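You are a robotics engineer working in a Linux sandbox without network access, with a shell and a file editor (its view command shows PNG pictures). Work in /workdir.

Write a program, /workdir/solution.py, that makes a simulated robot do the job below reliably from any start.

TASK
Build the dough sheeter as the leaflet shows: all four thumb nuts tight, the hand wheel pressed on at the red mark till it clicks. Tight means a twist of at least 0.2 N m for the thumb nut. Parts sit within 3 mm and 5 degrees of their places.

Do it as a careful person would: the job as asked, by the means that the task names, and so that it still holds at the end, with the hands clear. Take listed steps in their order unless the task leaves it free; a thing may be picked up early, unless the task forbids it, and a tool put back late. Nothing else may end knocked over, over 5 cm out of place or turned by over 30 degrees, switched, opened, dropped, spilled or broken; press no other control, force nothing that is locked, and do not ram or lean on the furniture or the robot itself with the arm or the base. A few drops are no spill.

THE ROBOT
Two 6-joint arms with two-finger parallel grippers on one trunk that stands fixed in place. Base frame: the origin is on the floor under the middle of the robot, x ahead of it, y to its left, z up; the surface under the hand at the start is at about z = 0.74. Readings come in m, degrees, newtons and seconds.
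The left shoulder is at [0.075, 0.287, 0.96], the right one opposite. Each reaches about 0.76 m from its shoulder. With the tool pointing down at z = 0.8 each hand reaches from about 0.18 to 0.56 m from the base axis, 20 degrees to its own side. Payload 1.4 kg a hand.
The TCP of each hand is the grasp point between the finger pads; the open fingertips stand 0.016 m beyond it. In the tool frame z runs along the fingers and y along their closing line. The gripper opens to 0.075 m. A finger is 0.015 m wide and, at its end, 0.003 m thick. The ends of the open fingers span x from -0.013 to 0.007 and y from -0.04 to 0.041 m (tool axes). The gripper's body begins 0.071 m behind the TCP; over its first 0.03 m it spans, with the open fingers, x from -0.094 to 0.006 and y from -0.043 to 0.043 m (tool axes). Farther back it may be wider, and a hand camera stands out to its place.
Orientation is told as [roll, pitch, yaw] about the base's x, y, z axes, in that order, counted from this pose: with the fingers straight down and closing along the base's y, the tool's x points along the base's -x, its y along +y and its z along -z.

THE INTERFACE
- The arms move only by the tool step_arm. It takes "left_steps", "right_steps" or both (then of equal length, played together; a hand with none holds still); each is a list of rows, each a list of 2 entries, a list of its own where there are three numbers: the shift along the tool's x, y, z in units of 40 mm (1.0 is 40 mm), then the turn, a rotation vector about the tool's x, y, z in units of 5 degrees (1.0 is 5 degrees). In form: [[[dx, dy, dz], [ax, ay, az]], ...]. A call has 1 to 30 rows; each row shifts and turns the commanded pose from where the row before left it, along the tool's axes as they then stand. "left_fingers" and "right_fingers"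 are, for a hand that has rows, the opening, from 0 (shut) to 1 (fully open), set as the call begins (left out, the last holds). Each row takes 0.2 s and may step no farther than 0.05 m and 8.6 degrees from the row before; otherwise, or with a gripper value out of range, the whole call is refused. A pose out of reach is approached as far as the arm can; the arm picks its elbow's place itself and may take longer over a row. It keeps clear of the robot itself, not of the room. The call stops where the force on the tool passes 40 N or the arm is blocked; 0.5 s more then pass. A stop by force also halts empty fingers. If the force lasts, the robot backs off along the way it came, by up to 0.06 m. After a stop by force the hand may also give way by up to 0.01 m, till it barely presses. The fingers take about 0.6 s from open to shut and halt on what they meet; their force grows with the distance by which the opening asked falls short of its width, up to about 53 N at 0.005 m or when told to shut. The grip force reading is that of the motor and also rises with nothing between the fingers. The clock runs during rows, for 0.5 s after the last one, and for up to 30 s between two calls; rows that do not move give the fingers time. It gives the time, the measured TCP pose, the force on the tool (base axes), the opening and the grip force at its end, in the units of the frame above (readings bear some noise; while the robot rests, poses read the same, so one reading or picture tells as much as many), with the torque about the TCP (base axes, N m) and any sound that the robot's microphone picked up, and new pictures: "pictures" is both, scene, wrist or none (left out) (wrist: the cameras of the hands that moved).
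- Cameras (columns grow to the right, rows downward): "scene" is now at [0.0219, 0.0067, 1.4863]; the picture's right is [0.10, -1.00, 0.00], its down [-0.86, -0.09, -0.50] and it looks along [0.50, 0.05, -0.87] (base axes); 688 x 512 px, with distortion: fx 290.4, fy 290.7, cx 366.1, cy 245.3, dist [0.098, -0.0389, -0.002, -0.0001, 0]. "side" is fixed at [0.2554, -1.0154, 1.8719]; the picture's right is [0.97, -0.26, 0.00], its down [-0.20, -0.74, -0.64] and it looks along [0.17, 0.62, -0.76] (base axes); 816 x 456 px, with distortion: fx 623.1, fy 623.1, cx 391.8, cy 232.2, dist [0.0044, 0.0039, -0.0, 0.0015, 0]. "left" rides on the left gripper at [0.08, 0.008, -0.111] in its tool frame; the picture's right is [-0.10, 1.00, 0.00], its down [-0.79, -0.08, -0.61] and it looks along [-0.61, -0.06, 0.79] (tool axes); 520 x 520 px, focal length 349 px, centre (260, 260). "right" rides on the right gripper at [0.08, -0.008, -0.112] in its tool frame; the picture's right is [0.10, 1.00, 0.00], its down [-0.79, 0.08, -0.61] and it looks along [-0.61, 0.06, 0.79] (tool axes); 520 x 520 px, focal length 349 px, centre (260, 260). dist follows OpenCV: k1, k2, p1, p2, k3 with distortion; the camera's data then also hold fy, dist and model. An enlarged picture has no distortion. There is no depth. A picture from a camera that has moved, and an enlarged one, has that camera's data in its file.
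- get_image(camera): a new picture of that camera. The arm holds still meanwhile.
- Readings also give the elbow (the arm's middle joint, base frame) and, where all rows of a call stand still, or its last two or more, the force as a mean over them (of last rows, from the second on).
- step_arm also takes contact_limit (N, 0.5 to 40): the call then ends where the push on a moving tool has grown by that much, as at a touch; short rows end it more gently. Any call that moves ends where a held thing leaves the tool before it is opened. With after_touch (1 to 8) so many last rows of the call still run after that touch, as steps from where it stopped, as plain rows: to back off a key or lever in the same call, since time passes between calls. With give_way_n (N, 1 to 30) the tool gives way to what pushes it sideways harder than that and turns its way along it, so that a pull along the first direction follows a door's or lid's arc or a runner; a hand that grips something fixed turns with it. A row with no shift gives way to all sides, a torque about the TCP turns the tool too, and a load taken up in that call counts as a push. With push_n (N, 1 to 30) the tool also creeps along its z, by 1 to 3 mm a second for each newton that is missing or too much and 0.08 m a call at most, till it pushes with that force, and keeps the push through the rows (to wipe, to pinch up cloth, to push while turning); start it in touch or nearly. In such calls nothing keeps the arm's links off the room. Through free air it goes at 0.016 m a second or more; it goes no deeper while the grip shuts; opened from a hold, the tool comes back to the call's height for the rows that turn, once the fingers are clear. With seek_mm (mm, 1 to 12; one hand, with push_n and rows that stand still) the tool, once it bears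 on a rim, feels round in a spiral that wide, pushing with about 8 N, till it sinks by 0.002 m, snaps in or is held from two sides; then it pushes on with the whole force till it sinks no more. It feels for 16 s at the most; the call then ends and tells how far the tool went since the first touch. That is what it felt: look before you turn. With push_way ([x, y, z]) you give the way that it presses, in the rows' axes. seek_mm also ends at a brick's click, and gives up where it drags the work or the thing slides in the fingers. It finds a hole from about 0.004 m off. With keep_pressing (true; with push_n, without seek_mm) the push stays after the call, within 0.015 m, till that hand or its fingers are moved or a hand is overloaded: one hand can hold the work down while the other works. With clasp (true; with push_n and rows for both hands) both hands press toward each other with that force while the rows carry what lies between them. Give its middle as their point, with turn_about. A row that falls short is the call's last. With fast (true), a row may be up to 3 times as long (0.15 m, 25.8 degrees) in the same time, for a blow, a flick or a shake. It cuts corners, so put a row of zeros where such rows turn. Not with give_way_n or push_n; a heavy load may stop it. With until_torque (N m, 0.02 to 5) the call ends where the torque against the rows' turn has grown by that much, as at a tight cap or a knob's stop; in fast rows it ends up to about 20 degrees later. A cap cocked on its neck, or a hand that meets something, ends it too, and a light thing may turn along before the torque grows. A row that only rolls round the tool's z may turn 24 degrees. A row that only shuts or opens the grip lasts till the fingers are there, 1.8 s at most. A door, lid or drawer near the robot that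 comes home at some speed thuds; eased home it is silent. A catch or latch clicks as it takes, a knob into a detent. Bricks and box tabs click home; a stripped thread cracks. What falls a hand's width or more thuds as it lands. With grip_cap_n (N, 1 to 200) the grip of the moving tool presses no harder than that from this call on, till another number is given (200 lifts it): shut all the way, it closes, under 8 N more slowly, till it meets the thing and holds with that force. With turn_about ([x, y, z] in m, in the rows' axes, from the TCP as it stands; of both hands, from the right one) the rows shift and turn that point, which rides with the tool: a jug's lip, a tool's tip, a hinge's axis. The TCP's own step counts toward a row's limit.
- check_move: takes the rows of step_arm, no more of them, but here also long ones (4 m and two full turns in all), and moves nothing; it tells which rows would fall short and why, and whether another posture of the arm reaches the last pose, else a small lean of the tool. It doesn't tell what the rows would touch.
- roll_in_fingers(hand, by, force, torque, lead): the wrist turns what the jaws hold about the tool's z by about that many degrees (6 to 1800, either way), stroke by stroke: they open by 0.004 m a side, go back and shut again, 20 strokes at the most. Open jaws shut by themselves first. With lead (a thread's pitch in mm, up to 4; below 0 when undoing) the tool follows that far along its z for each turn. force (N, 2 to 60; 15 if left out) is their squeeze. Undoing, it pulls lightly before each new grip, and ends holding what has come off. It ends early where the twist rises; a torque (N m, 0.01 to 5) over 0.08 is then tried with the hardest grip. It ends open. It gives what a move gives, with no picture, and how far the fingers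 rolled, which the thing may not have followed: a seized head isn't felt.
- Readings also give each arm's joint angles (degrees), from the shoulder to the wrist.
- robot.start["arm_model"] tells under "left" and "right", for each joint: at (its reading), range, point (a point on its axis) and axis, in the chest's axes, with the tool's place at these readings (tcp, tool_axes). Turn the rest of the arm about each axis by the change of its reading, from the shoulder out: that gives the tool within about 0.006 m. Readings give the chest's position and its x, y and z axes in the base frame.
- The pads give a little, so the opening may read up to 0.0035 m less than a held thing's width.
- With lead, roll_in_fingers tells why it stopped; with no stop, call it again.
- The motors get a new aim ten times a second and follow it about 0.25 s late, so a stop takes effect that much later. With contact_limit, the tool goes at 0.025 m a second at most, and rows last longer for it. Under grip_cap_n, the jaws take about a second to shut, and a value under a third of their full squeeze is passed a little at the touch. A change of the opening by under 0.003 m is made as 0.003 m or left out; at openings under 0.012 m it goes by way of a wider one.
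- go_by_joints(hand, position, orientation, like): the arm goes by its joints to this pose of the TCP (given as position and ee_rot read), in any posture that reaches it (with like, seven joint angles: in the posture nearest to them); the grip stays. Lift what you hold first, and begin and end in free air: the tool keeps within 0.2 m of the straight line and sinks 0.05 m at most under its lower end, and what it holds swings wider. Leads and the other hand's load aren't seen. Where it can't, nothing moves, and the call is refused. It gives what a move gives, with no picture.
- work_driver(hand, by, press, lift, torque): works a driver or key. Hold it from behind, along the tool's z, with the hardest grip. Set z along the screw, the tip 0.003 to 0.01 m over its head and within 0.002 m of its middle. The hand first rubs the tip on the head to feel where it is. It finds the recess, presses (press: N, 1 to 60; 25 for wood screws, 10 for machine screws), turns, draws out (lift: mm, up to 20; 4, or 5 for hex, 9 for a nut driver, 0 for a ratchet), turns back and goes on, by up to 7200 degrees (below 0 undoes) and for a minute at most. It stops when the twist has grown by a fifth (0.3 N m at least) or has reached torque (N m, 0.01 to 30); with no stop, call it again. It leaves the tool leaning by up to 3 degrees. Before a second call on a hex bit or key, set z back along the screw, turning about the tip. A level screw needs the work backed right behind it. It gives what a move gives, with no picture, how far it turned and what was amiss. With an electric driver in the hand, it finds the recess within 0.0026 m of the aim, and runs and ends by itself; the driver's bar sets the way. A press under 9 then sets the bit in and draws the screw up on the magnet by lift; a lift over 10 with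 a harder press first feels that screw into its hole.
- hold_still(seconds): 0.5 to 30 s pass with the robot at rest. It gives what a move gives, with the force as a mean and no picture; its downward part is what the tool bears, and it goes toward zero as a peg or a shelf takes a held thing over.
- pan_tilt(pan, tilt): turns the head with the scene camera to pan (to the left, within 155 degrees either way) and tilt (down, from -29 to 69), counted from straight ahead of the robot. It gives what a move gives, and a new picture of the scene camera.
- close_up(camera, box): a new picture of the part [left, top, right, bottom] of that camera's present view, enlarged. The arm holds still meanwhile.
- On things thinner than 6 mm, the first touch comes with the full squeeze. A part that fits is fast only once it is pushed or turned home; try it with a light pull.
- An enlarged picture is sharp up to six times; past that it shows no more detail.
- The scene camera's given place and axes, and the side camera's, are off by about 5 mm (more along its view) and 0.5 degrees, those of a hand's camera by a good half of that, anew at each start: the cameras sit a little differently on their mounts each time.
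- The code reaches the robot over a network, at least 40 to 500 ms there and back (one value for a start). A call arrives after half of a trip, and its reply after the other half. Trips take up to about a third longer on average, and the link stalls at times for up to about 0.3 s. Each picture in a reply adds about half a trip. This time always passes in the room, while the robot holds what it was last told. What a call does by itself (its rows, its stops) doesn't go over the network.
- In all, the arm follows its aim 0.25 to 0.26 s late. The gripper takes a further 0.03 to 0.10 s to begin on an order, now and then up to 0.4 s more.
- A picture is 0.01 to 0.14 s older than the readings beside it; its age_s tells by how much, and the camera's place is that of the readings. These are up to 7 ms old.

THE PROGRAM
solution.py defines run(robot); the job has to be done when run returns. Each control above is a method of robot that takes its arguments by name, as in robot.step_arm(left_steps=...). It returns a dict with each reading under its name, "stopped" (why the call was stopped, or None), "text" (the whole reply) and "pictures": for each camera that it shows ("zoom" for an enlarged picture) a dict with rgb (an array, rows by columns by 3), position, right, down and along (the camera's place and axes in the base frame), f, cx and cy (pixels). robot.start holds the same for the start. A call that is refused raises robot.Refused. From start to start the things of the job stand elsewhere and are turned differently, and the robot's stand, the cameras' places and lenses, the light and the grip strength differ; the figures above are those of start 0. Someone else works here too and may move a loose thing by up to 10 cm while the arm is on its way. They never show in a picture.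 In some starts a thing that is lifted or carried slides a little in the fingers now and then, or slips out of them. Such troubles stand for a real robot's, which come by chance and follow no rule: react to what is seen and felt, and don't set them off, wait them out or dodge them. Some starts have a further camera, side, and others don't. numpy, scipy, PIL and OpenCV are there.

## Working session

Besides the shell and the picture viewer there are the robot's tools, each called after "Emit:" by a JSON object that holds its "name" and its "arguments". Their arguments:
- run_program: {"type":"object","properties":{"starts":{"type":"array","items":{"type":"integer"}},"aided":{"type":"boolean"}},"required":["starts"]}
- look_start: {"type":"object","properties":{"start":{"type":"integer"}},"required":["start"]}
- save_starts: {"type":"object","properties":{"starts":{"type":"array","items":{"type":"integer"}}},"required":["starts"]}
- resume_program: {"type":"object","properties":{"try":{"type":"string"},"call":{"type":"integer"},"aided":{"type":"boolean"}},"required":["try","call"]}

Start 0 reads:
time_s: 0.0
left_position: [0.258, 0.0911, 1.0232]
left_ee_rot: [0.1, -0.1, -0.2]
left_wrist_force: [-0.2, 0.4, -0.6]
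left_torque: [0.01, -0.01, 0.03]
left_gripper_width: 0.075
left_grasp_force: 0.0
left_joint angles: [40.9, 11.2, 0.0, 82.4, 86.4, 90.2, 40.7]
left_elbow: [0.1141, 0.253, 1.219]
right_position: [0.3016, -0.1454, 1.0232]
right_ee_rot: [-0.1, -0.3, 0.1]
right_wrist_force: [-0.5, -0.5, -0.4]
right_torque: [-0.01, -0.03, 0.02]
right_gripper_width: 0.075
right_grasp_force: 0.0
right_joint angles: [28.5, 12.2, 0.0, 81.1, 86.5, 90.2, 28.4]
right_elbow: [0.1269, -0.264, 1.218]
chest position: [0.0, 0.0001, 0.96]
chest axes: [[1.0, 0.0004, 0.0], [-0.0004, 1.0, 0.0], [0.0, 0.0, 1.0]]
head pan, tilt: [5.6, 60.1]
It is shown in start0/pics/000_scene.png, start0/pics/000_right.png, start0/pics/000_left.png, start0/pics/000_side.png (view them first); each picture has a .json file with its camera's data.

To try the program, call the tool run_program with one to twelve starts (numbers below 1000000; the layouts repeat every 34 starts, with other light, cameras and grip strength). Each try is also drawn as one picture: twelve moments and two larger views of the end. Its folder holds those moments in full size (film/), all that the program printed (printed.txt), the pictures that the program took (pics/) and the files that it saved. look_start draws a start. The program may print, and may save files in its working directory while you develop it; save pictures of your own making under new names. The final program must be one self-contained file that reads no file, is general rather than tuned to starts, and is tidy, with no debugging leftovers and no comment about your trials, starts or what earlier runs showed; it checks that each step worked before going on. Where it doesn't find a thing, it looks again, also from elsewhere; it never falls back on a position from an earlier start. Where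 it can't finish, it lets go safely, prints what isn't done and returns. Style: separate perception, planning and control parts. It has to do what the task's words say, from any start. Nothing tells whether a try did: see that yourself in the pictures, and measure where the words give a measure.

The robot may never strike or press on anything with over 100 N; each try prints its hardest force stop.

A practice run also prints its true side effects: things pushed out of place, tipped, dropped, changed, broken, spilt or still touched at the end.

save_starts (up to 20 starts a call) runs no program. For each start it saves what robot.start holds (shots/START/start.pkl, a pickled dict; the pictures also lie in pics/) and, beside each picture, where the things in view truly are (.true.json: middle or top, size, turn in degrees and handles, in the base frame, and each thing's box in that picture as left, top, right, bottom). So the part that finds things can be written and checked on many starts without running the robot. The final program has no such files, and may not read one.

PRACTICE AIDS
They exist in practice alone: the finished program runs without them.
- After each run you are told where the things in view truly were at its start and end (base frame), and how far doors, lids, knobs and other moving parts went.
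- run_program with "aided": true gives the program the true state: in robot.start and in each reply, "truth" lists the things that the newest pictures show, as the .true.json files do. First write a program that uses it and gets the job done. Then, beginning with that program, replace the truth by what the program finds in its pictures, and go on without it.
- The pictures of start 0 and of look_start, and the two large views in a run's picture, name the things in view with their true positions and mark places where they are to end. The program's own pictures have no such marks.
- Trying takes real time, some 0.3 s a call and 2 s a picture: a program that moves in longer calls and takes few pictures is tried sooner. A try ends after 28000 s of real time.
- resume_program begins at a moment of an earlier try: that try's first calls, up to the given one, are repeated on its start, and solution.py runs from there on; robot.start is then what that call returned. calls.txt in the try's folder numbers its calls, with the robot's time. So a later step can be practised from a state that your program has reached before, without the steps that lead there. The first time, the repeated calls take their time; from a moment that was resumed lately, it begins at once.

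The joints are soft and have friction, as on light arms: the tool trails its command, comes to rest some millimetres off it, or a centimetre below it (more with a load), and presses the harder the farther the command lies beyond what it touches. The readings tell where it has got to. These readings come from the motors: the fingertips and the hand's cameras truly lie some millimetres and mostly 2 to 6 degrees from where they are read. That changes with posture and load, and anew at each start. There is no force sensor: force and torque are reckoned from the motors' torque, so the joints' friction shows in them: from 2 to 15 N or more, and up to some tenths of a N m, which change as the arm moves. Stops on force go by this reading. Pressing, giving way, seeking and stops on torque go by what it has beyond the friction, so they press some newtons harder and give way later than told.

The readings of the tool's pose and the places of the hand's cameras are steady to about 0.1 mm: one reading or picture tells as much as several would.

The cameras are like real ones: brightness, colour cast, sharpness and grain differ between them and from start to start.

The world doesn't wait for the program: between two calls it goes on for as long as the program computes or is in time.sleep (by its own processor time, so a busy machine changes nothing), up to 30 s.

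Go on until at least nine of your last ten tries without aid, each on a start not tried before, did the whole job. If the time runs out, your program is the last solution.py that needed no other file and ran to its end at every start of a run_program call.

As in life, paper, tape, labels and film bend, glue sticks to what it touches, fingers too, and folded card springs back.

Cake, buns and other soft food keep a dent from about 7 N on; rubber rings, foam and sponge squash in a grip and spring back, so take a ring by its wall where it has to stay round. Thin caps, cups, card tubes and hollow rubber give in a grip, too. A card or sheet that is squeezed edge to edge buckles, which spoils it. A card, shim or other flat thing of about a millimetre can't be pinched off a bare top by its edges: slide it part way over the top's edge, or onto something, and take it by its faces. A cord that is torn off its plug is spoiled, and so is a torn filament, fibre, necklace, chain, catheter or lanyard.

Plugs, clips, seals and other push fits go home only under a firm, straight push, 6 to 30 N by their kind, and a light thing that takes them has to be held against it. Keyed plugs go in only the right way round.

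```bash
cd /workdir; ls -laR . | head -50; cat start0/pics/*.json; nproc; free -g; python3 -c "import cv2, numpy, scipy; print(cv2.__version__, numpy.__version__, scipy.__version__)"
```

```text
.:
total 16
drwxr-xr-x  4 agent agent 4096 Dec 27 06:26 .
drwxr-xr-x 22 root  root  4096 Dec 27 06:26 ..
drwxr-xr-x  2 agent agent 4096 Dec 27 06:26 pics
drwxr-xr-x  3 agent agent 4096 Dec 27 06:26 start0

./pics:
total 8
drwxr-xr-x 2 agent agent 4096 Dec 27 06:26 .
drwxr-xr-x 4 agent agent 4096 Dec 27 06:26 ..

./start0:
total 12
drwxr-xr-x 3 agent agent 4096 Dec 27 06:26 .
drwxr-xr-x 4 agent agent 4096 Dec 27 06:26 ..
drwxr-xr-x 2 agent agent 4096 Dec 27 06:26 pics

./start0/pics:
total 1896
drwxr-xr-x 2 agent agent   4096 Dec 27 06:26 .
drwxr-xr-x 3 agent agent   4096 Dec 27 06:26 ..
-rw-r--r-- 1 agent agent    199 Jan  1  1970 000_left.json
-rw-r--r-- 1 agent agent 420486 Jan  1  1970 000_left.png
-rw-r--r-- 1 agent agent    200 Jan  1  1970 000_right.json
-rw-r--r-- 1 agent agent 354899 Jan  1  1970 000_right.png
-rw-r--r-- 1 agent agent    272 Jan  1  1970 000_scene.json
-rw-r--r-- 1 agent agent 518832 Jan  1  1970 000_scene.png
-rw-r--r-- 1 agent agent    274 Jan  1  1970 000_side.json
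-rw-r--r-- 1 agent agent 615971 Jan  1  1970 000_side.png
{"position": [0.1777, 0.0984, 1.1338], "right": [0.0997, 0.9951, 0.0007], "down": [0.7856, -0.0791, 0.6136], "along": [0.6106, -0.0605, -0.7897], "f": 348.6, "cx": 260.0, "cy": 260.0, "age_s": 0.121}{"position": [0.2211, -0.1532, 1.1339], "right": [-0.1007, 0.9949, -0.0024], "down": [0.7846, 0.0809, 0.6148], "along": [0.6118, 0.0599, -0.7887], "f": 348.6, "cx": 260.0, "cy": 260.0, "age_s": 0.124}{"position": [0.0219, 0.0067, 1.4863], "right": [0.098, -0.9952, 0.0], "down": [-0.863, -0.085, -0.498], "along": [0.4956, 0.0488, -0.8672], "f": 290.4, "cx": 366.1, "cy": 245.3, "fy": 290.7, "dist": [0.098, -0.0389, -0.002, -0.0001, 0], "model": "radial", "age_s": 0.106}{"position": [0.2554, -1.0154, 1.8719], "right": [0.9656, -0.2601, 0.0], "down": [-0.1989, -0.7382, -0.6446], "along": [0.1677, 0.6224, -0.7645], "f": 623.1, "cx": 391.8, "cy": 232.2, "fy": 623.1, "dist": [0.0044, 0.0039, -0.0, 0.0015, 0], "model": "radial", "age_s": 0.122}2
               total        used        free      shared  buff/cache   available
Mem:               3           0           3           0           0           3
Swap:              0           0           0
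4.12.0 2.3.5 1.16.1
```

View /workdir/start0/pics/000_scene.png

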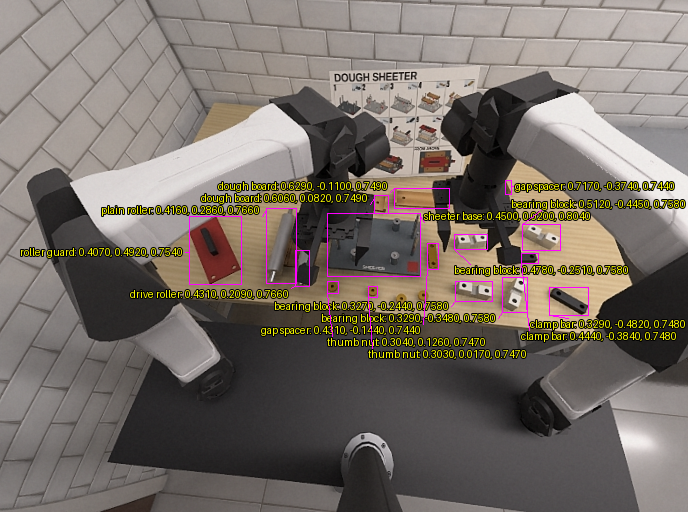

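View /workdir/start0/pics/000_right.png

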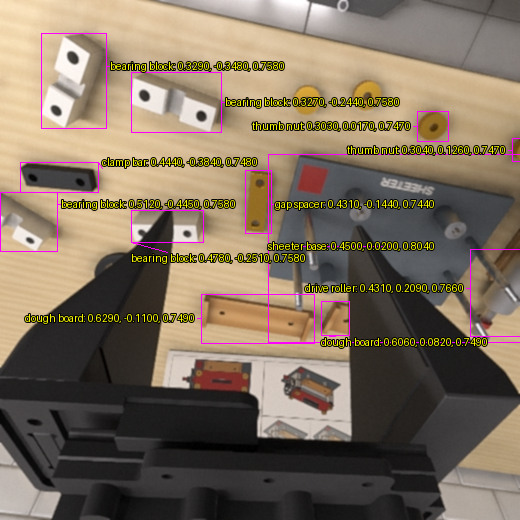

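View /workdir/start0/pics/000_left.png

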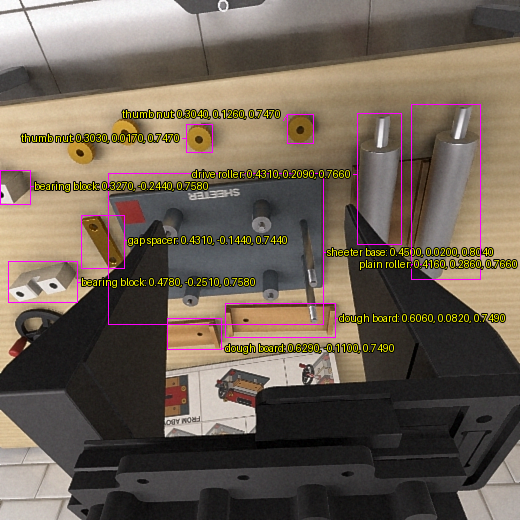

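View /workdir/start0/pics/000_side.png

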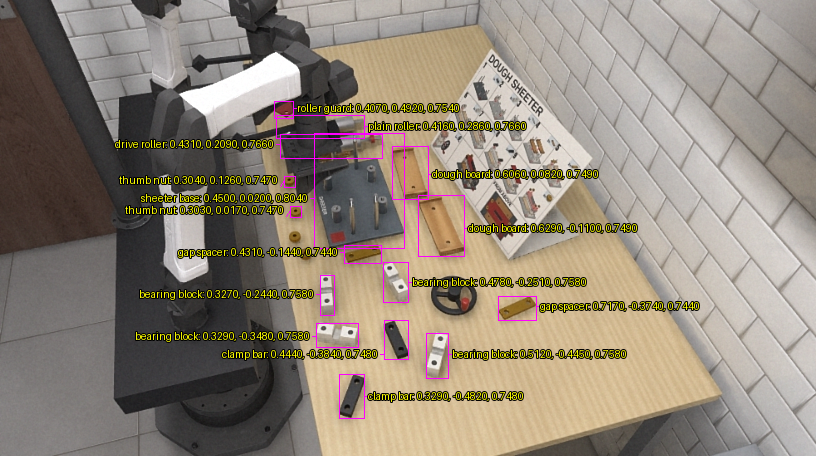

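Emit:
{"name": "save_starts", "arguments": {"starts": [0,1,2,3,4,5,6,7,8,9,10,11,12,13,14,15,16,17,18,19]}}

```text
shots/0: start.pkl, pics/000_scene.true.json, pics/000_right.true.json, pics/000_left.true.json, pics/000_side.true.json
shots/1: start.pkl, pics/000_scene.true.json, pics/000_right.true.json, pics/000_left.true.json, pics/000_side.true.json
shots/2: start.pkl, pics/000_scene.true.json, pics/000_right.true.json, pics/000_left.true.json, pics/000_side.true.json
shots/3: start.pkl, pics/000_scene.true.json, pics/000_right.true.json, pics/000_left.true.json, pics/000_side.true.json
shots/4: start.pkl, pics/000_scene.true.json, pics/000_right.true.json, pics/000_left.true.json, pics/000_side.true.json
shots/5: start.pkl, pics/000_scene.true.json, pics/000_right.true.json, pics/000_left.true.json, pics/000_side.true.json
shots/6: start.pkl, pics/000_scene.true.json, pics/000_right.true.json, pics/000_left.true.json, pics/000_side.true.json
shots/7: start.pkl, pics/000_scene.true.json, pics/000_right.true.json, pics/000_left.true.json, pics/000_side.true.json
shots/8: start.pkl, pics/000_scene.true.json, pics/000_right.true.json, pics/000_left.true.json, pics/000_side.true.json
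shots/9: start.pkl, pics/000_scene.true.json, pics/000_right.true.json, pics/000_left.true.json, pics/000_side.true.json
shots/10: start.pkl, pics/000_scene.true.json, pics/000_right.true.json, pics/000_left.true.json, pics/000_side.true.json
shots/11: start.pkl, pics/000_scene.true.json, pics/000_right.true.json, pics/000_left.true.json, pics/000_side.true.json
shots/12: start.pkl, pics/000_scene.true.json, pics/000_right.true.json, pics/000_left.true.json, pics/000_side.true.json
shots/13: start.pkl, pics/000_scene.true.json, pics/000_right.true.json, pics/000_left.true.json, pics/000_side.true.json
shots/14: start.pkl, pics/000_scene.true.json, pics/000_right.true.json, pics/000_left.true.json, pics/000_side.true.json
shots/15: start.pkl, pics/000_scene.true.json, pics/000_right.true.json, pics/000_left.true.json, pics/000_side.true.json
shots/16: start.pkl, pics/000_scene.true.json, pics/000_right.true.json, pics/000_left.true.json, pics/000_side.true.json
shots/17: start.pkl, pics/000_scene.true.json, pics/000_right.true.json, pics/000_left.true.json, pics/000_side.true.json
shots/18: start.pkl, pics/000_scene.true.json, pics/000_right.true.json, pics/000_left.true.json, pics/000_side.true.json
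shots/19: start.pkl, pics/000_scene.true.json, pics/000_right.true.json, pics/000_left.true.json, pics/000_side.true.json
```

Emit:
{"name": "look_start", "arguments": {"start": 1}}

```text
time_s: 0.0
left_position: [0.3002, 0.1467, 1.0229]
left_ee_rot: [-0.5, -0.2, -0.1]
left_wrist_force: [0.2, 0.3, 0.4]
left_torque: [-0.02, -0.02, -0.01]
left_gripper_width: 0.0751
left_grasp_force: 0.1
left_joint angles: [28.2, 11.6, 0.0, 81.9, 86.1, 89.6, 28.0]
left_elbow: [0.124, 0.266, 1.2189]
right_position: [0.398, -0.2997, 0.8846]
right_ee_rot: [0.1, 0.2, 0.2]
right_wrist_force: [-0.5, 0.0, 0.2]
right_torque: [-0.01, -0.01, 0.03]
right_gripper_width: 0.0751
right_grasp_force: 0.2
right_joint angles: [0.0, 27.1, 0.0, 92.8, 60.3, 89.9, -0.1]
right_elbow: [0.2001, -0.2998, 1.1949]
chest position: [-0.0002, 0.0002, 0.9601]
chest axes: [[1.0, 0.0, 0.0], [0.0, 1.0, 0.0], [0.0, 0.0, 1.0]]
head pan, tilt: [0.7, 61.0]
pictures: runs/002_start1/pics/000_scene.png, runs/002_start1/pics/000_right.png, runs/002_start1/pics/000_left.png, runs/002_start1/pics/000_side.png
```

```bash
cd /workdir; python3 - <<'E'
import json,pickle
for c in ['scene','side']:
    d=json.load(open(f'shots/0/pics/000_{c}.true.json'))
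    print(c, type(d))
    for t in (d if isinstance(d,list) else d.items()): print(t)
s=pickle.load(open('shots/0/start.pkl','rb'))
for k,v in s.items():
    if k!='pictures': print(k, v)
print({k:{kk:(vv.shape if hasattr(vv,'shape') and vv.ndim>1 else vv) for kk,vv in v.items()} for k,v in s['pictures'].items()})
E
```

```text
scene <class 'dict'>
('time_s', 0.0)
('things', [{'name': 'sheeter base', 'centre': [0.45, 0.02, 0.804], 'size': [0.26, 0.18, 0.128], 'yaw': -90.0, 'tilt': 0, 'foot_top_z': [0.74, 0.868], 'box': [327, 213, 420, 276]}, {'name': 'bearing block', 'centre': [0.327, -0.244, 0.758], 'size': [0.024, 0.08, 0.036], 'yaw': -8.0, 'tilt': 0, 'foot_top_z': [0.74, 0.776], 'box': [455, 281, 492, 301]}, {'name': 'bearing block', 'centre': [0.329, -0.348, 0.758], 'size': [0.024, 0.08, 0.036], 'yaw': 65.0, 'tilt': 0, 'foot_top_z': [0.74, 0.776], 'box': [502, 277, 527, 312]}, {'name': 'bearing block', 'centre': [0.512, -0.445, 0.758], 'size': [0.024, 0.08, 0.036], 'yaw': -31.0, 'tilt': 0, 'foot_top_z': [0.74, 0.776], 'box': [522, 224, 560, 250]}, {'name': 'bearing block', 'centre': [0.478, -0.251, 0.758], 'size': [0.024, 0.08, 0.036], 'yaw': 11.0, 'tilt': 0, 'foot_top_z': [0.74, 0.776], 'box': [454, 234, 487, 249]}, {'name': 'gap spacer', 'centre': [0.717, -0.374, 0.744], 'size': [0.024, 0.08, 0.008], 'yaw': -79.0, 'tilt': 0, 'foot_top_z': [0.74, 0.748], 'box': [505, 180, 511, 194]}, {'name': 'clamp bar', 'centre': [0.329, -0.482, 0.748], 'size': [0.024, 0.08, 0.016], 'yaw': -32.0, 'tilt': 0, 'foot_top_z': [0.74, 0.756], 'box': [549, 287, 588, 315]}, {'name': 'dough board', 'centre': [0.606, 0.082, 0.749], 'size': [0.17, 0.058, 0.018], 'yaw': 86.0, 'tilt': 0, 'foot_top_z': [0.74, 0.758], 'box': [374, 195, 388, 213]}, {'name': 'gap spacer', 'centre': [0.431, -0.144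, 0.744], 'size': [0.024, 0.08, 0.008], 'yaw': 94.0, 'tilt': 0, 'foot_top_z': [0.74, 0.748], 'box': [427, 243, 438, 269]}, {'name': 'clamp bar', 'centre': [0.444, -0.384, 0.748], 'size': [0.024, 0.08, 0.016], 'yaw': -174.0, 'tilt': 0, 'foot_top_z': [0.74, 0.756], 'box': [521, 253, 538, 263]}, {'name': 'dough board', 'centre': [0.629, -0.11, 0.749], 'size': [0.17, 0.058, 0.018], 'yaw': -90.0, 'tilt': 0, 'foot_top_z': [0.74, 0.758], 'box': [394, 188, 449, 208]}, {'name': 'plain roller', 'centre': [0.416, 0.286, 0.766], 'size': [0.04, 0.04, 0.242], 'yaw': -90.0, 'tilt': 90, 'foot_top_z': [0.745, 0.787], 'box': [266, 208, 296, 283]}, {'name': 'drive roller', 'centre': [0.431, 0.209, 0.766], 'size': [0.04, 0.04, 0.271], 'yaw': -90.0, 'tilt': 90, 'foot_top_z': [0.745, 0.787], 'box': [295, 250, 309, 286]}, {'name': 'roller guard', 'centre': [0.407, 0.492, 0.754], 'size': [0.24, 0.084, 0.028], 'yaw': -143.0, 'tilt': 0, 'foot_top_z': [0.74, 0.768], 'box': [189, 216, 241, 284]}, {'name': 'thumb nut', 'centre': [0.304, 0.126, 0.747], 'size': [0.027, 0.027, 0.015], 'yaw': -1.0, 'tilt': 0, 'foot_top_z': [0.74, 0.755], 'box': [327, 281, 338, 293]}, {'name': 'thumb nut', 'centre': [0.303, 0.017, 0.747], 'size': [0.027, 0.027, 0.015], 'yaw': 62.0, 'tilt': 0, 'foot_top_z': [0.74, 0.755], 'box': [368, 286, 377, 297]}])
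side <class 'dict'>
('time_s', 0.0)
('things', [{'name': 'sheeter base', 'centre': [0.45, 0.02, 0.804], 'size': [0.26, 0.18, 0.128], 'yaw': -90.0, 'tilt': 0, 'foot_top_z': [0.74, 0.868], 'box': [314, 133, 404, 248]}, {'name': 'bearing block', 'centre': [0.327, -0.244, 0.758], 'size': [0.024, 0.08, 0.036], 'yaw': -8.0, 'tilt': 0, 'foot_top_z': [0.74, 0.776], 'box': [320, 275, 334, 315]}, {'name': 'bearing block', 'centre': [0.329, -0.348, 0.758], 'size': [0.024, 0.08, 0.036], 'yaw': 65.0, 'tilt': 0, 'foot_top_z': [0.74, 0.776], 'box': [316, 323, 358, 347]}, {'name': 'bearing block', 'centre': [0.512, -0.445, 0.758], 'size': [0.024, 0.08, 0.036], 'yaw': -31.0, 'tilt': 0, 'foot_top_z': [0.74, 0.776], 'box': [426, 333, 448, 378]}, {'name': 'bearing block', 'centre': [0.478, -0.251, 0.758], 'size': [0.024, 0.08, 0.036], 'yaw': 11.0, 'tilt': 0, 'foot_top_z': [0.74, 0.776], 'box': [383, 262, 408, 302]}, {'name': 'gap spacer', 'centre': [0.717, -0.374, 0.744], 'size': [0.024, 0.08, 0.008], 'yaw': -79.0, 'tilt': 0, 'foot_top_z': [0.74, 0.748], 'box': [498, 296, 536, 320]}, {'name': 'clamp bar', 'centre': [0.329, -0.482, 0.748], 'size': [0.024, 0.08, 0.016], 'yaw': -32.0, 'tilt': 0, 'foot_top_z': [0.74, 0.756], 'box': [339, 374, 364, 418]}, {'name': 'dough board', 'centre': [0.606, 0.082, 0.749], 'size': [0.17, 0.058, 0.018], 'yaw': 86.0, 'tilt': 0, 'foot_top_z': [0.74, 0.758], 'box': [392, 146, 428, 199]}, {'name': 'gap spacer', 'centre': [0.431, -0.144, 0.744], 'size': [0.024, 0.08, 0.008], 'yaw': 94.0, 'tilt': 0, 'foot_top_z': [0.74, 0.748], 'box': [344, 245, 381, 263]}, {'name': 'clamp bar', 'centre': [0.444, -0.384, 0.748], 'size': [0.024, 0.08, 0.016], 'yaw': -174.0, 'tilt': 0, 'foot_top_z': [0.74, 0.756], 'box': [384, 320, 408, 359]}, {'name': 'dough board', 'centre': [0.629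, -0.11, 0.749], 'size': [0.17, 0.058, 0.018], 'yaw': -90.0, 'tilt': 0, 'foot_top_z': [0.74, 0.758], 'box': [418, 195, 464, 256]}, {'name': 'plain roller', 'centre': [0.416, 0.286, 0.766], 'size': [0.04, 0.04, 0.242], 'yaw': -90.0, 'tilt': 90, 'foot_top_z': [0.745, 0.787], 'box': [276, 115, 364, 138]}, {'name': 'drive roller', 'centre': [0.431, 0.209, 0.766], 'size': [0.04, 0.04, 0.271], 'yaw': -90.0, 'tilt': 90, 'foot_top_z': [0.745, 0.787], 'box': [280, 134, 382, 158]}, {'name': 'roller guard', 'centre': [0.407, 0.492, 0.754], 'size': [0.24, 0.084, 0.028], 'yaw': -143.0, 'tilt': 0, 'foot_top_z': [0.74, 0.768], 'box': [274, 101, 293, 118]}, {'name': 'thumb nut', 'centre': [0.304, 0.126, 0.747], 'size': [0.027, 0.027, 0.015], 'yaw': -1.0, 'tilt': 0, 'foot_top_z': [0.74, 0.755], 'box': [284, 176, 295, 187]}, {'name': 'thumb nut', 'centre': [0.303, 0.017, 0.747], 'size': [0.027, 0.027, 0.015], 'yaw': 62.0, 'tilt': 0, 'foot_top_z': [0.74, 0.755], 'box': [290, 206, 301, 217]}])
stopped None
text time_s: 0.0
left_position: [0.258, 0.0911, 1.0232]
left_ee_rot: [0.1, -0.1, -0.2]
left_wrist_force: [-0.2, 0.4, -0.6]
left_torque: [0.01, -0.01, 0.03]
left_gripper_width: 0.075
left_grasp_force: 0.0
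left_joint angles: [40.9, 11.2, 0.0, 82.4, 86.4, 90.2, 40.7]
left_elbow: [0.1141, 0.253, 1.219]
right_position: [0.3016, -0.1454, 1.0232]
right_ee_rot: [-0.1, -0.3, 0.1]
right_wrist_force: [-0.5, -0.5, -0.4]
right_torque: [-0.01, -0.03, 0.02]
right_gripper_width: 0.075
right_grasp_force: 0.0
right_joint angles: [28.5, 12.2, 0.0, 81.1, 86.5, 90.2, 28.4]
right_elbow: [0.1269, -0.264, 1.218]
chest position: [0.0, 0.0001, 0.96]
chest axes: [[1.0, 0.0004, 0.0], [-0.0004, 1.0, 0.0], [0.0, 0.0, 1.0]]
head pan, tilt: [5.6, 60.1]
time_s 0.0
left_position [0.258, 0.0911, 1.0232]
left_ee_rot [0.1, -0.1, -0.2]
left_wrist_force [-0.2, 0.4, -0.6]
left_torque [0.01, -0.01, 0.03]
left_gripper_width 0.075
left_grasp_force 0.0
left_joint angles [40.9, 11.2, 0.0, 82.4, 86.4, 90.2, 40.7]
left_elbow [0.1141, 0.253, 1.219]
right_position [0.3016, -0.1454, 1.0232]
right_ee_rot [-0.1, -0.3, 0.1]
right_wrist_force [-0.5, -0.5, -0.4]
right_torque [-0.01, -0.03, 0.02]
right_gripper_width 0.075
right_grasp_force 0.0
right_joint angles [28.5, 12.2, 0.0, 81.1, 86.5, 90.2, 28.4]
right_elbow [0.1269, -0.264, 1.218]
chest position [0.0, 0.0001, 0.96]
chest axes [[1.0, 0.0004, 0.0], [-0.0004, 1.0, 0.0], [0.0, 0.0, 1.0]]
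head pan, tilt [5.6, 60.1]
arm_model {'left': {'at': [40.89, 11.2, 0.0, 82.38, 86.36, 90.16, 40.72], 'range': [[-148.0, 173.0], [-88.0, 118.0], [0.0, 0.0], [2.0, 175.0], [-88.0, 88.0], [2.0, 178.0], [-118.0, 118.0]], 'point': [[0.06, 0.3, -0.0409], [0.0751, 0.2869, 0.0], [0.0751, 0.2869, 0.0], [0.1139, 0.2533, 0.259], [0.3015, 0.0908, 0.3036], [0.3315, 0.0649, 0.2296], [0.3017, 0.0908, 0.1943]], 'axis': [[0.0, 0.0, -1.0], [0.6547, 0.7559, 0.0], [0.0, 0.0, 0.0], [0.6547, 0.7559, 0.0], [0.6547, 0.7559, 0.0], [0.7559, -0.6547, 0.0011], [-0.0026, -0.0013, 1.0]], 'slides': [False, False, False, False, False, False, False], 'tcp': [0.258, 0.0911, 0.0632], 'tool_axes': [[-1.0, 0.0031, -0.0026], [0.0031, 1.0, 0.0013], [0.0026, 0.0013, -1.0]]}, 'right': {'at': [28.53, 12.21, 0.0, 81.12, 86.47, 90.19, 28.4], 'range': [[-148.0, 173.0], [-88.0, 118.0], [0.0, 0.0], [2.0, 175.0], [-88.0, 88.0], [2.0, 178.0], [-118.0, 118.0]], 'point': [[0.06, -0.3, -0.0409], [0.0776, -0.2904, 0.0], [0.0776, -0.2904, 0.0], [0.1266, -0.2638, 0.258], [0.3446, -0.1453, 0.3037], [0.3795, -0.1263, 0.2298], [0.345, -0.1452, 0.1944]], 'axis': [[0.0, 0.0, 1.0], [-0.4776, 0.8786, 0.0], [0.0, 0.0, 0.0], [-0.4776, 0.8786, 0.0], [-0.4776, 0.8786, 0.0], [-0.8786, -0.4775, -0.0035], [0.0046, -0.0012, -1.0]], 'slides': [False, False, False, False, False, False, False], 'tcp': [0.3016, -0.1455, 0.0632], 'tool_axes': [[-1.0, -0.0022, -0.0046], [-0.0022, 1.0, -0.0012], [0.0046, -0.0012, -1.0]]}}
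{'scene': {'position': array([0.0219, 0.0067, 1.4863]), 'right': array([ 0.098 , -0.9952,  0.    ]), 'down': array([-0.863, -0.085, -0.498]), 'along': array([ 0.4956,  0.0488, -0.8672]), 'f': 290.4, 'cx': 366.1, 'cy': 245.3, 'fy': 290.7, 'dist': array([ 0.098 , -0.0389, -0.002 , -0.0001,  0.    ]), 'model': 'radial', 'age_s': 0.106, 'rgb': (512, 688, 3)}, 'right': {'position': array([ 0.2211, -0.1532,  1.1339]), 'right': array([-0.1007,  0.9949, -0.0024]), 'down': array([0.7846, 0.0809, 0.6148]), 'along': array([ 0.6118,  0.0599, -0.7887]), 'f': 348.6, 'cx': 260.0, 'cy': 260.0, 'age_s': 0.124, 'rgb': (520, 520, 3)}, 'left': {'position': array([0.1777, 0.0984, 1.1338]), 'right': array([9.970e-02, 9.951e-01, 7.000e-04]), 'down': array([ 0.7856, -0.0791,  0.6136]), 'along': array([ 0.6106, -0.0605, -0.7897]), 'f': 348.6, 'cx': 260.0, 'cy': 260.0, 'age_s': 0.121, 'rgb': (520, 520, 3)}, 'side': {'position': array([ 0.2554, -1.0154,  1.8719]), 'right': array([ 0.9656, -0.2601,  0.    ]), 'down': array([-0.1989, -0.7382, -0.6446]), 'along': array([ 0.1677,  0.6224, -0.7645]), 'f': 623.1, 'cx': 391.8, 'cy': 232.2, 'fy': 623.1, 'dist': array([ 0.0044,  0.0039, -0.    ,  0.0015,  0.    ]), 'model': 'radial', 'age_s': 0.122, 'rgb': (456, 816, 3)}}
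```

View /workdir/runs/002_start1/pics/000_scene.png

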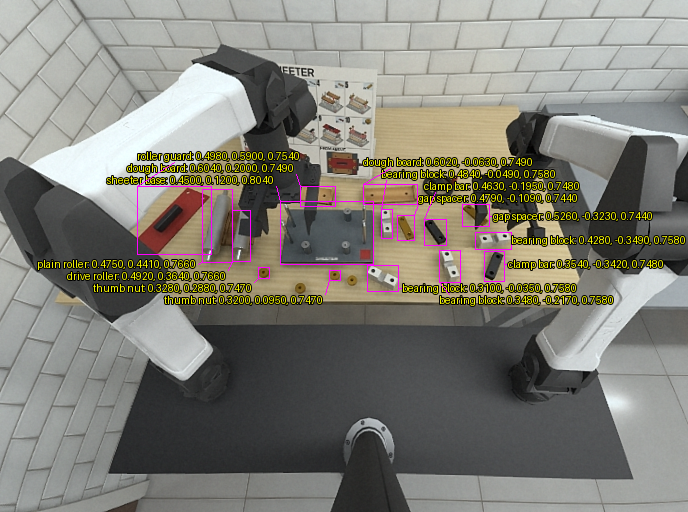

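View /workdir/runs/002_start1/pics/000_side.png

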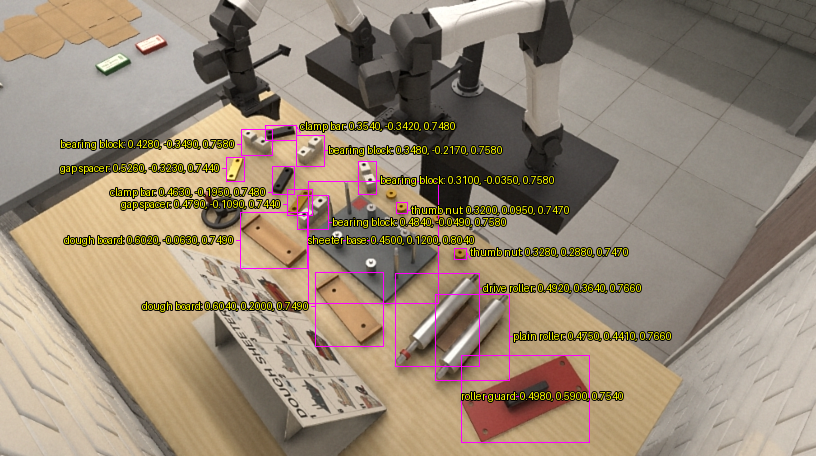

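```bash
cd /workdir; cat > solution.py <<'E'
import numpy as np, cv2
from scipy.spatial.transform import Rotation as Rot
R0=np.diag([-1.,1,-1])
def Rof(rpy): return Rot.from_euler('xyz',rpy,degrees=True).as_matrix()@R0
def rows(p,R,p1,R1,n=None):
    rv=Rot.from_matrix(R.T@R1).as_rotvec()
    if n is None: n=int(max(1,np.ceil(np.linalg.norm(p1-p)/0.04),np.ceil(np.degrees(np.linalg.norm(rv))/8)))
    out=[];Rc=R
    for i in range(n):
        out.append([list(Rc.T@(p1-p)/n/0.04),list(np.degrees(rv/n)/5)])
        Rc=Rc@Rot.from_rotvec(rv/n).as_matrix()
    return out
def run(robot):
    s=robot.start
    a={}
    for h,sg in (('left',1),('right',-1)):
        a[h+'_steps']=rows(np.array(s[h+'_position']),Rof(s[h+'_ee_rot']),np.array([0.22,sg*0.55,1.02]),Rof([0,0,sg*50]),15)
    r=robot.step_arm(**a,pictures='both')
    print(r['text'])
    r=robot.pan_tilt(pan=0,tilt=40)
    print(r['text'])
    pic=r['pictures']['scene']
    def px(P):
        d=np.array(P)-pic['position']; z=d@pic['along']
        return pic['cx']+pic['f']*(d@pic['right'])/z, pic['cy']+pic['f']*(d@pic['down'])/z
    u,v=px([0.8,0.0,0.88])
    print(u,v)
    z=robot.close_up(camera='scene',box=[int(u-90),int(v-70),int(u+90),int(v+70)])
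    print(z['text']); print({k:(v if k!='rgb' else v.shape) for k,v in z['pictures']['zoom'].items()})
    for dx in (-70,-10):
        for dy in (-60,-5):
            robot.close_up(camera='scene',box=[int(u+dx-10),int(v+dy),int(u+dx+90),int(v+dy+70)])
    r=robot.pan_tilt(pan=0,tilt=60)
    pic=r['pictures']['scene']
    for P in ([0.45,0.02,0.78],[0.42,-0.33,0.75],[0.42,0.35,0.75],[0.62,0,0.75],[0.62,-0.3,0.75]):
        u,v=px(P)
        robot.close_up(camera='scene',box=[int(u-70),int(v-55),int(u+70),int(v+55)])
E
```

```text
(no output)
```

Emit:
{"name": "run_program", "arguments": {"starts": [0]}}

```text
start 0: the program ran to its end; ended at 12 s after 13 calls; force stops 0; side effects: none; picture: runs/003_start0/film.png
truly, at the start (base frame, m): sheeter base middle [0.45, 0.02, 0.804], turned -90.0 degrees; bearing block middle [0.327, -0.244, 0.758], turned -8.0 degrees; bearing block middle [0.329, -0.348, 0.758], turned 65.0 degrees; bearing block middle [0.512, -0.445, 0.758], turned -31.0 degrees; bearing block middle [0.478, -0.251, 0.758], turned 11.0 degrees; gap spacer middle [0.717, -0.374, 0.744], turned -79.0 degrees; clamp bar middle [0.329, -0.482, 0.748], turned -32.0 degrees; dough board middle [0.606, 0.082, 0.749], turned 86.0 degrees; gap spacer middle [0.431, -0.144, 0.744], turned 94.0 degrees; clamp bar middle [0.444, -0.384, 0.748], turned -174.0 degrees; dough board middle [0.629, -0.11, 0.749], turned -90.0 degrees; plain roller middle [0.416, 0.286, 0.766], turned -90.0 degrees; drive roller middle [0.431, 0.209, 0.766], turned -90.0 degrees; roller guard middle [0.407, 0.492, 0.754], turned -143.0 degrees; thumb nut middle [0.304, 0.126, 0.747], turned -1.0 degrees; thumb nut middle [0.303, 0.017, 0.747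], turned 62.0 degrees
truly, at the end (base frame, m): sheeter base middle [0.45, 0.02, 0.804], turned -90.0 degrees; bearing block middle [0.327, -0.244, 0.758], turned -8.0 degrees; bearing block middle [0.329, -0.348, 0.758], turned 65.0 degrees; bearing block middle [0.512, -0.445, 0.758], turned -31.0 degrees; bearing block middle [0.478, -0.251, 0.758], turned 11.0 degrees; gap spacer middle [0.717, -0.374, 0.744], turned -79.0 degrees; clamp bar middle [0.329, -0.482, 0.748], turned -32.0 degrees; dough board middle [0.606, 0.082, 0.749], turned 86.0 degrees; gap spacer middle [0.431, -0.144, 0.744], turned 94.0 degrees; clamp bar middle [0.444, -0.384, 0.748], turned -174.0 degrees; dough board middle [0.629, -0.11, 0.749], turned -90.0 degrees; plain roller middle [0.416, 0.286, 0.766], turned -90.0 degrees; drive roller middle [0.431, 0.209, 0.766], turned -90.0 degrees; roller guard middle [0.407, 0.492, 0.754], turned -143.0 degrees; thumb nut middle [0.304, 0.126, 0.747], turned -1.0 degrees; thumb nut middle [0.303, 0.017, 0.747], turned 62.0 degrees
time_s: 3.7
left_position: [0.2184, 0.5495, 1.0214]
left_ee_rot: [0.1, -0.2, 50.0]
left_wrist_force: [-1.7, -1.2, -1.0]
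left_torque: [0.0, -0.01, 0.02]
left_gripper_width: 0.075
left_grasp_force: 0.1
left_joint angles: [-56.6, 15.5, 0.0, 77.4, 86.9, 90.0, -6.6]
left_elbow: [0.1099, 0.3759, 1.2139]
right_position: [0.2196, -0.5491, 1.0193]
right_ee_rot: [-0.1, -0.3, -50.0]
right_wrist_force: [-2.4, 1.0, -1.1]
right_torque: [0.01, -0.02, 0.02]
right_gripper_width: 0.075
right_grasp_force: 0.0
right_joint angles: [-56.4, 15.4, 0.0, 78.1, 86.2, 90.1, -6.4]
right_elbow: [0.1101, -0.3749, 1.215]
left joints allow a turn about the tool's z of: [110.0, -130.0]
right joints allow a turn about the tool's z of: [130.0, -110.0]
chest position: [0.0, 0.0001, 0.96]
chest axes: [[1.0, 0.0, 0.0], [0.0, 1.0, 0.0], [0.0, 0.0, 1.0]]
head pan, tilt: [5.6, 60.1]
time_s: 5.8
left_position: [0.2185, 0.5498, 1.0214]
left_ee_rot: [0.1, -0.3, 50.1]
left_wrist_force: [-0.6, -0.7, -0.4]
left_torque: [0.01, -0.01, 0.01]
left_gripper_width: 0.075
left_grasp_force: 0.0
left_joint angles: [-56.6, 15.5, 0.0, 77.4, 86.8, 90.0, -6.6]
left_elbow: [0.1099, 0.3759, 1.2139]
right_position: [0.2197, -0.5498, 1.0193]
right_ee_rot: [0.0, -0.1, -50.1]
right_wrist_force: [-0.4, 0.9, -0.7]
right_torque: [-0.03, 0.01, -0.02]
right_gripper_width: 0.075
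right_grasp_force: 0.0
right_joint angles: [-56.5, 15.7, 0.0, 77.6, 86.5, 89.9, -6.4]
right_elbow: [0.111, -0.3761, 1.214]
chest position: [0.0, 0.0001, 0.96]
chest axes: [[1.0, 0.0, 0.0], [0.0, 1.0, 0.0], [0.0, 0.0, 1.0]]
head pan, tilt: [0.0, 40.1]
366.1222813075289 244.25662481167765
3.67 times; it has an f, cx and cy of its own
{'position': array([ 0.0417, -0.    ,  1.5139]), 'right': array([ 1.e-04, -1.e+00,  0.e+00]), 'down': array([-0.644,  0.   , -0.765]), 'along': array([ 0.765,  0.   , -0.644]), 'f': 1064.5, 'cx': 344.2, 'cy': 259.1, 'age_s': 0.117, 'rgb': (510, 688, 3)}
```

```bash
cd /workdir; ls -R runs/003_start0; cat runs/003_start0/calls.txt
```

```text
runs/003_start0:
calls.txt
film
film.png
pics
printed.txt
solution.py

runs/003_start0/film:
00_0s.png
01_0s.png
02_4s.png
03_4s.png
04_4s.png
05_6s.png
06_6s.png
07_10s.png
08_10s.png
09_10s.png
10_12s.png
11_12s.png

runs/003_start0/pics:
000_left.json
000_left.png
000_right.json
000_right.png
000_scene.json
000_scene.png
000_side.json
000_side.png
001_left.json
001_left.png
001_right.json
001_right.png
001_scene.json
001_scene.png
002_scene.json
002_scene.png
003_zoom.json
003_zoom.png
004_zoom.json
004_zoom.png
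005_zoom.json
005_zoom.png
006_zoom.json
006_zoom.png
007_zoom.json
007_zoom.png
008_scene.json
008_scene.png
009_zoom.json
009_zoom.png
010_zoom.json
010_zoom.png
011_zoom.json
011_zoom.png
012_zoom.json
012_zoom.png
013_zoom.json
013_zoom.png
1 3.7 s step_arm
2 5.8 s pan_tilt
3 6.2 s close_up
4 6.7 s close_up
5 7.1 s close_up
6 7.8 s close_up
7 8.2 s close_up
8 9.9 s pan_tilt
9 10.3 s close_up
10 10.8 s close_up
11 11.2 s close_up
12 11.7 s close_up
13 12.1 s close_up
```

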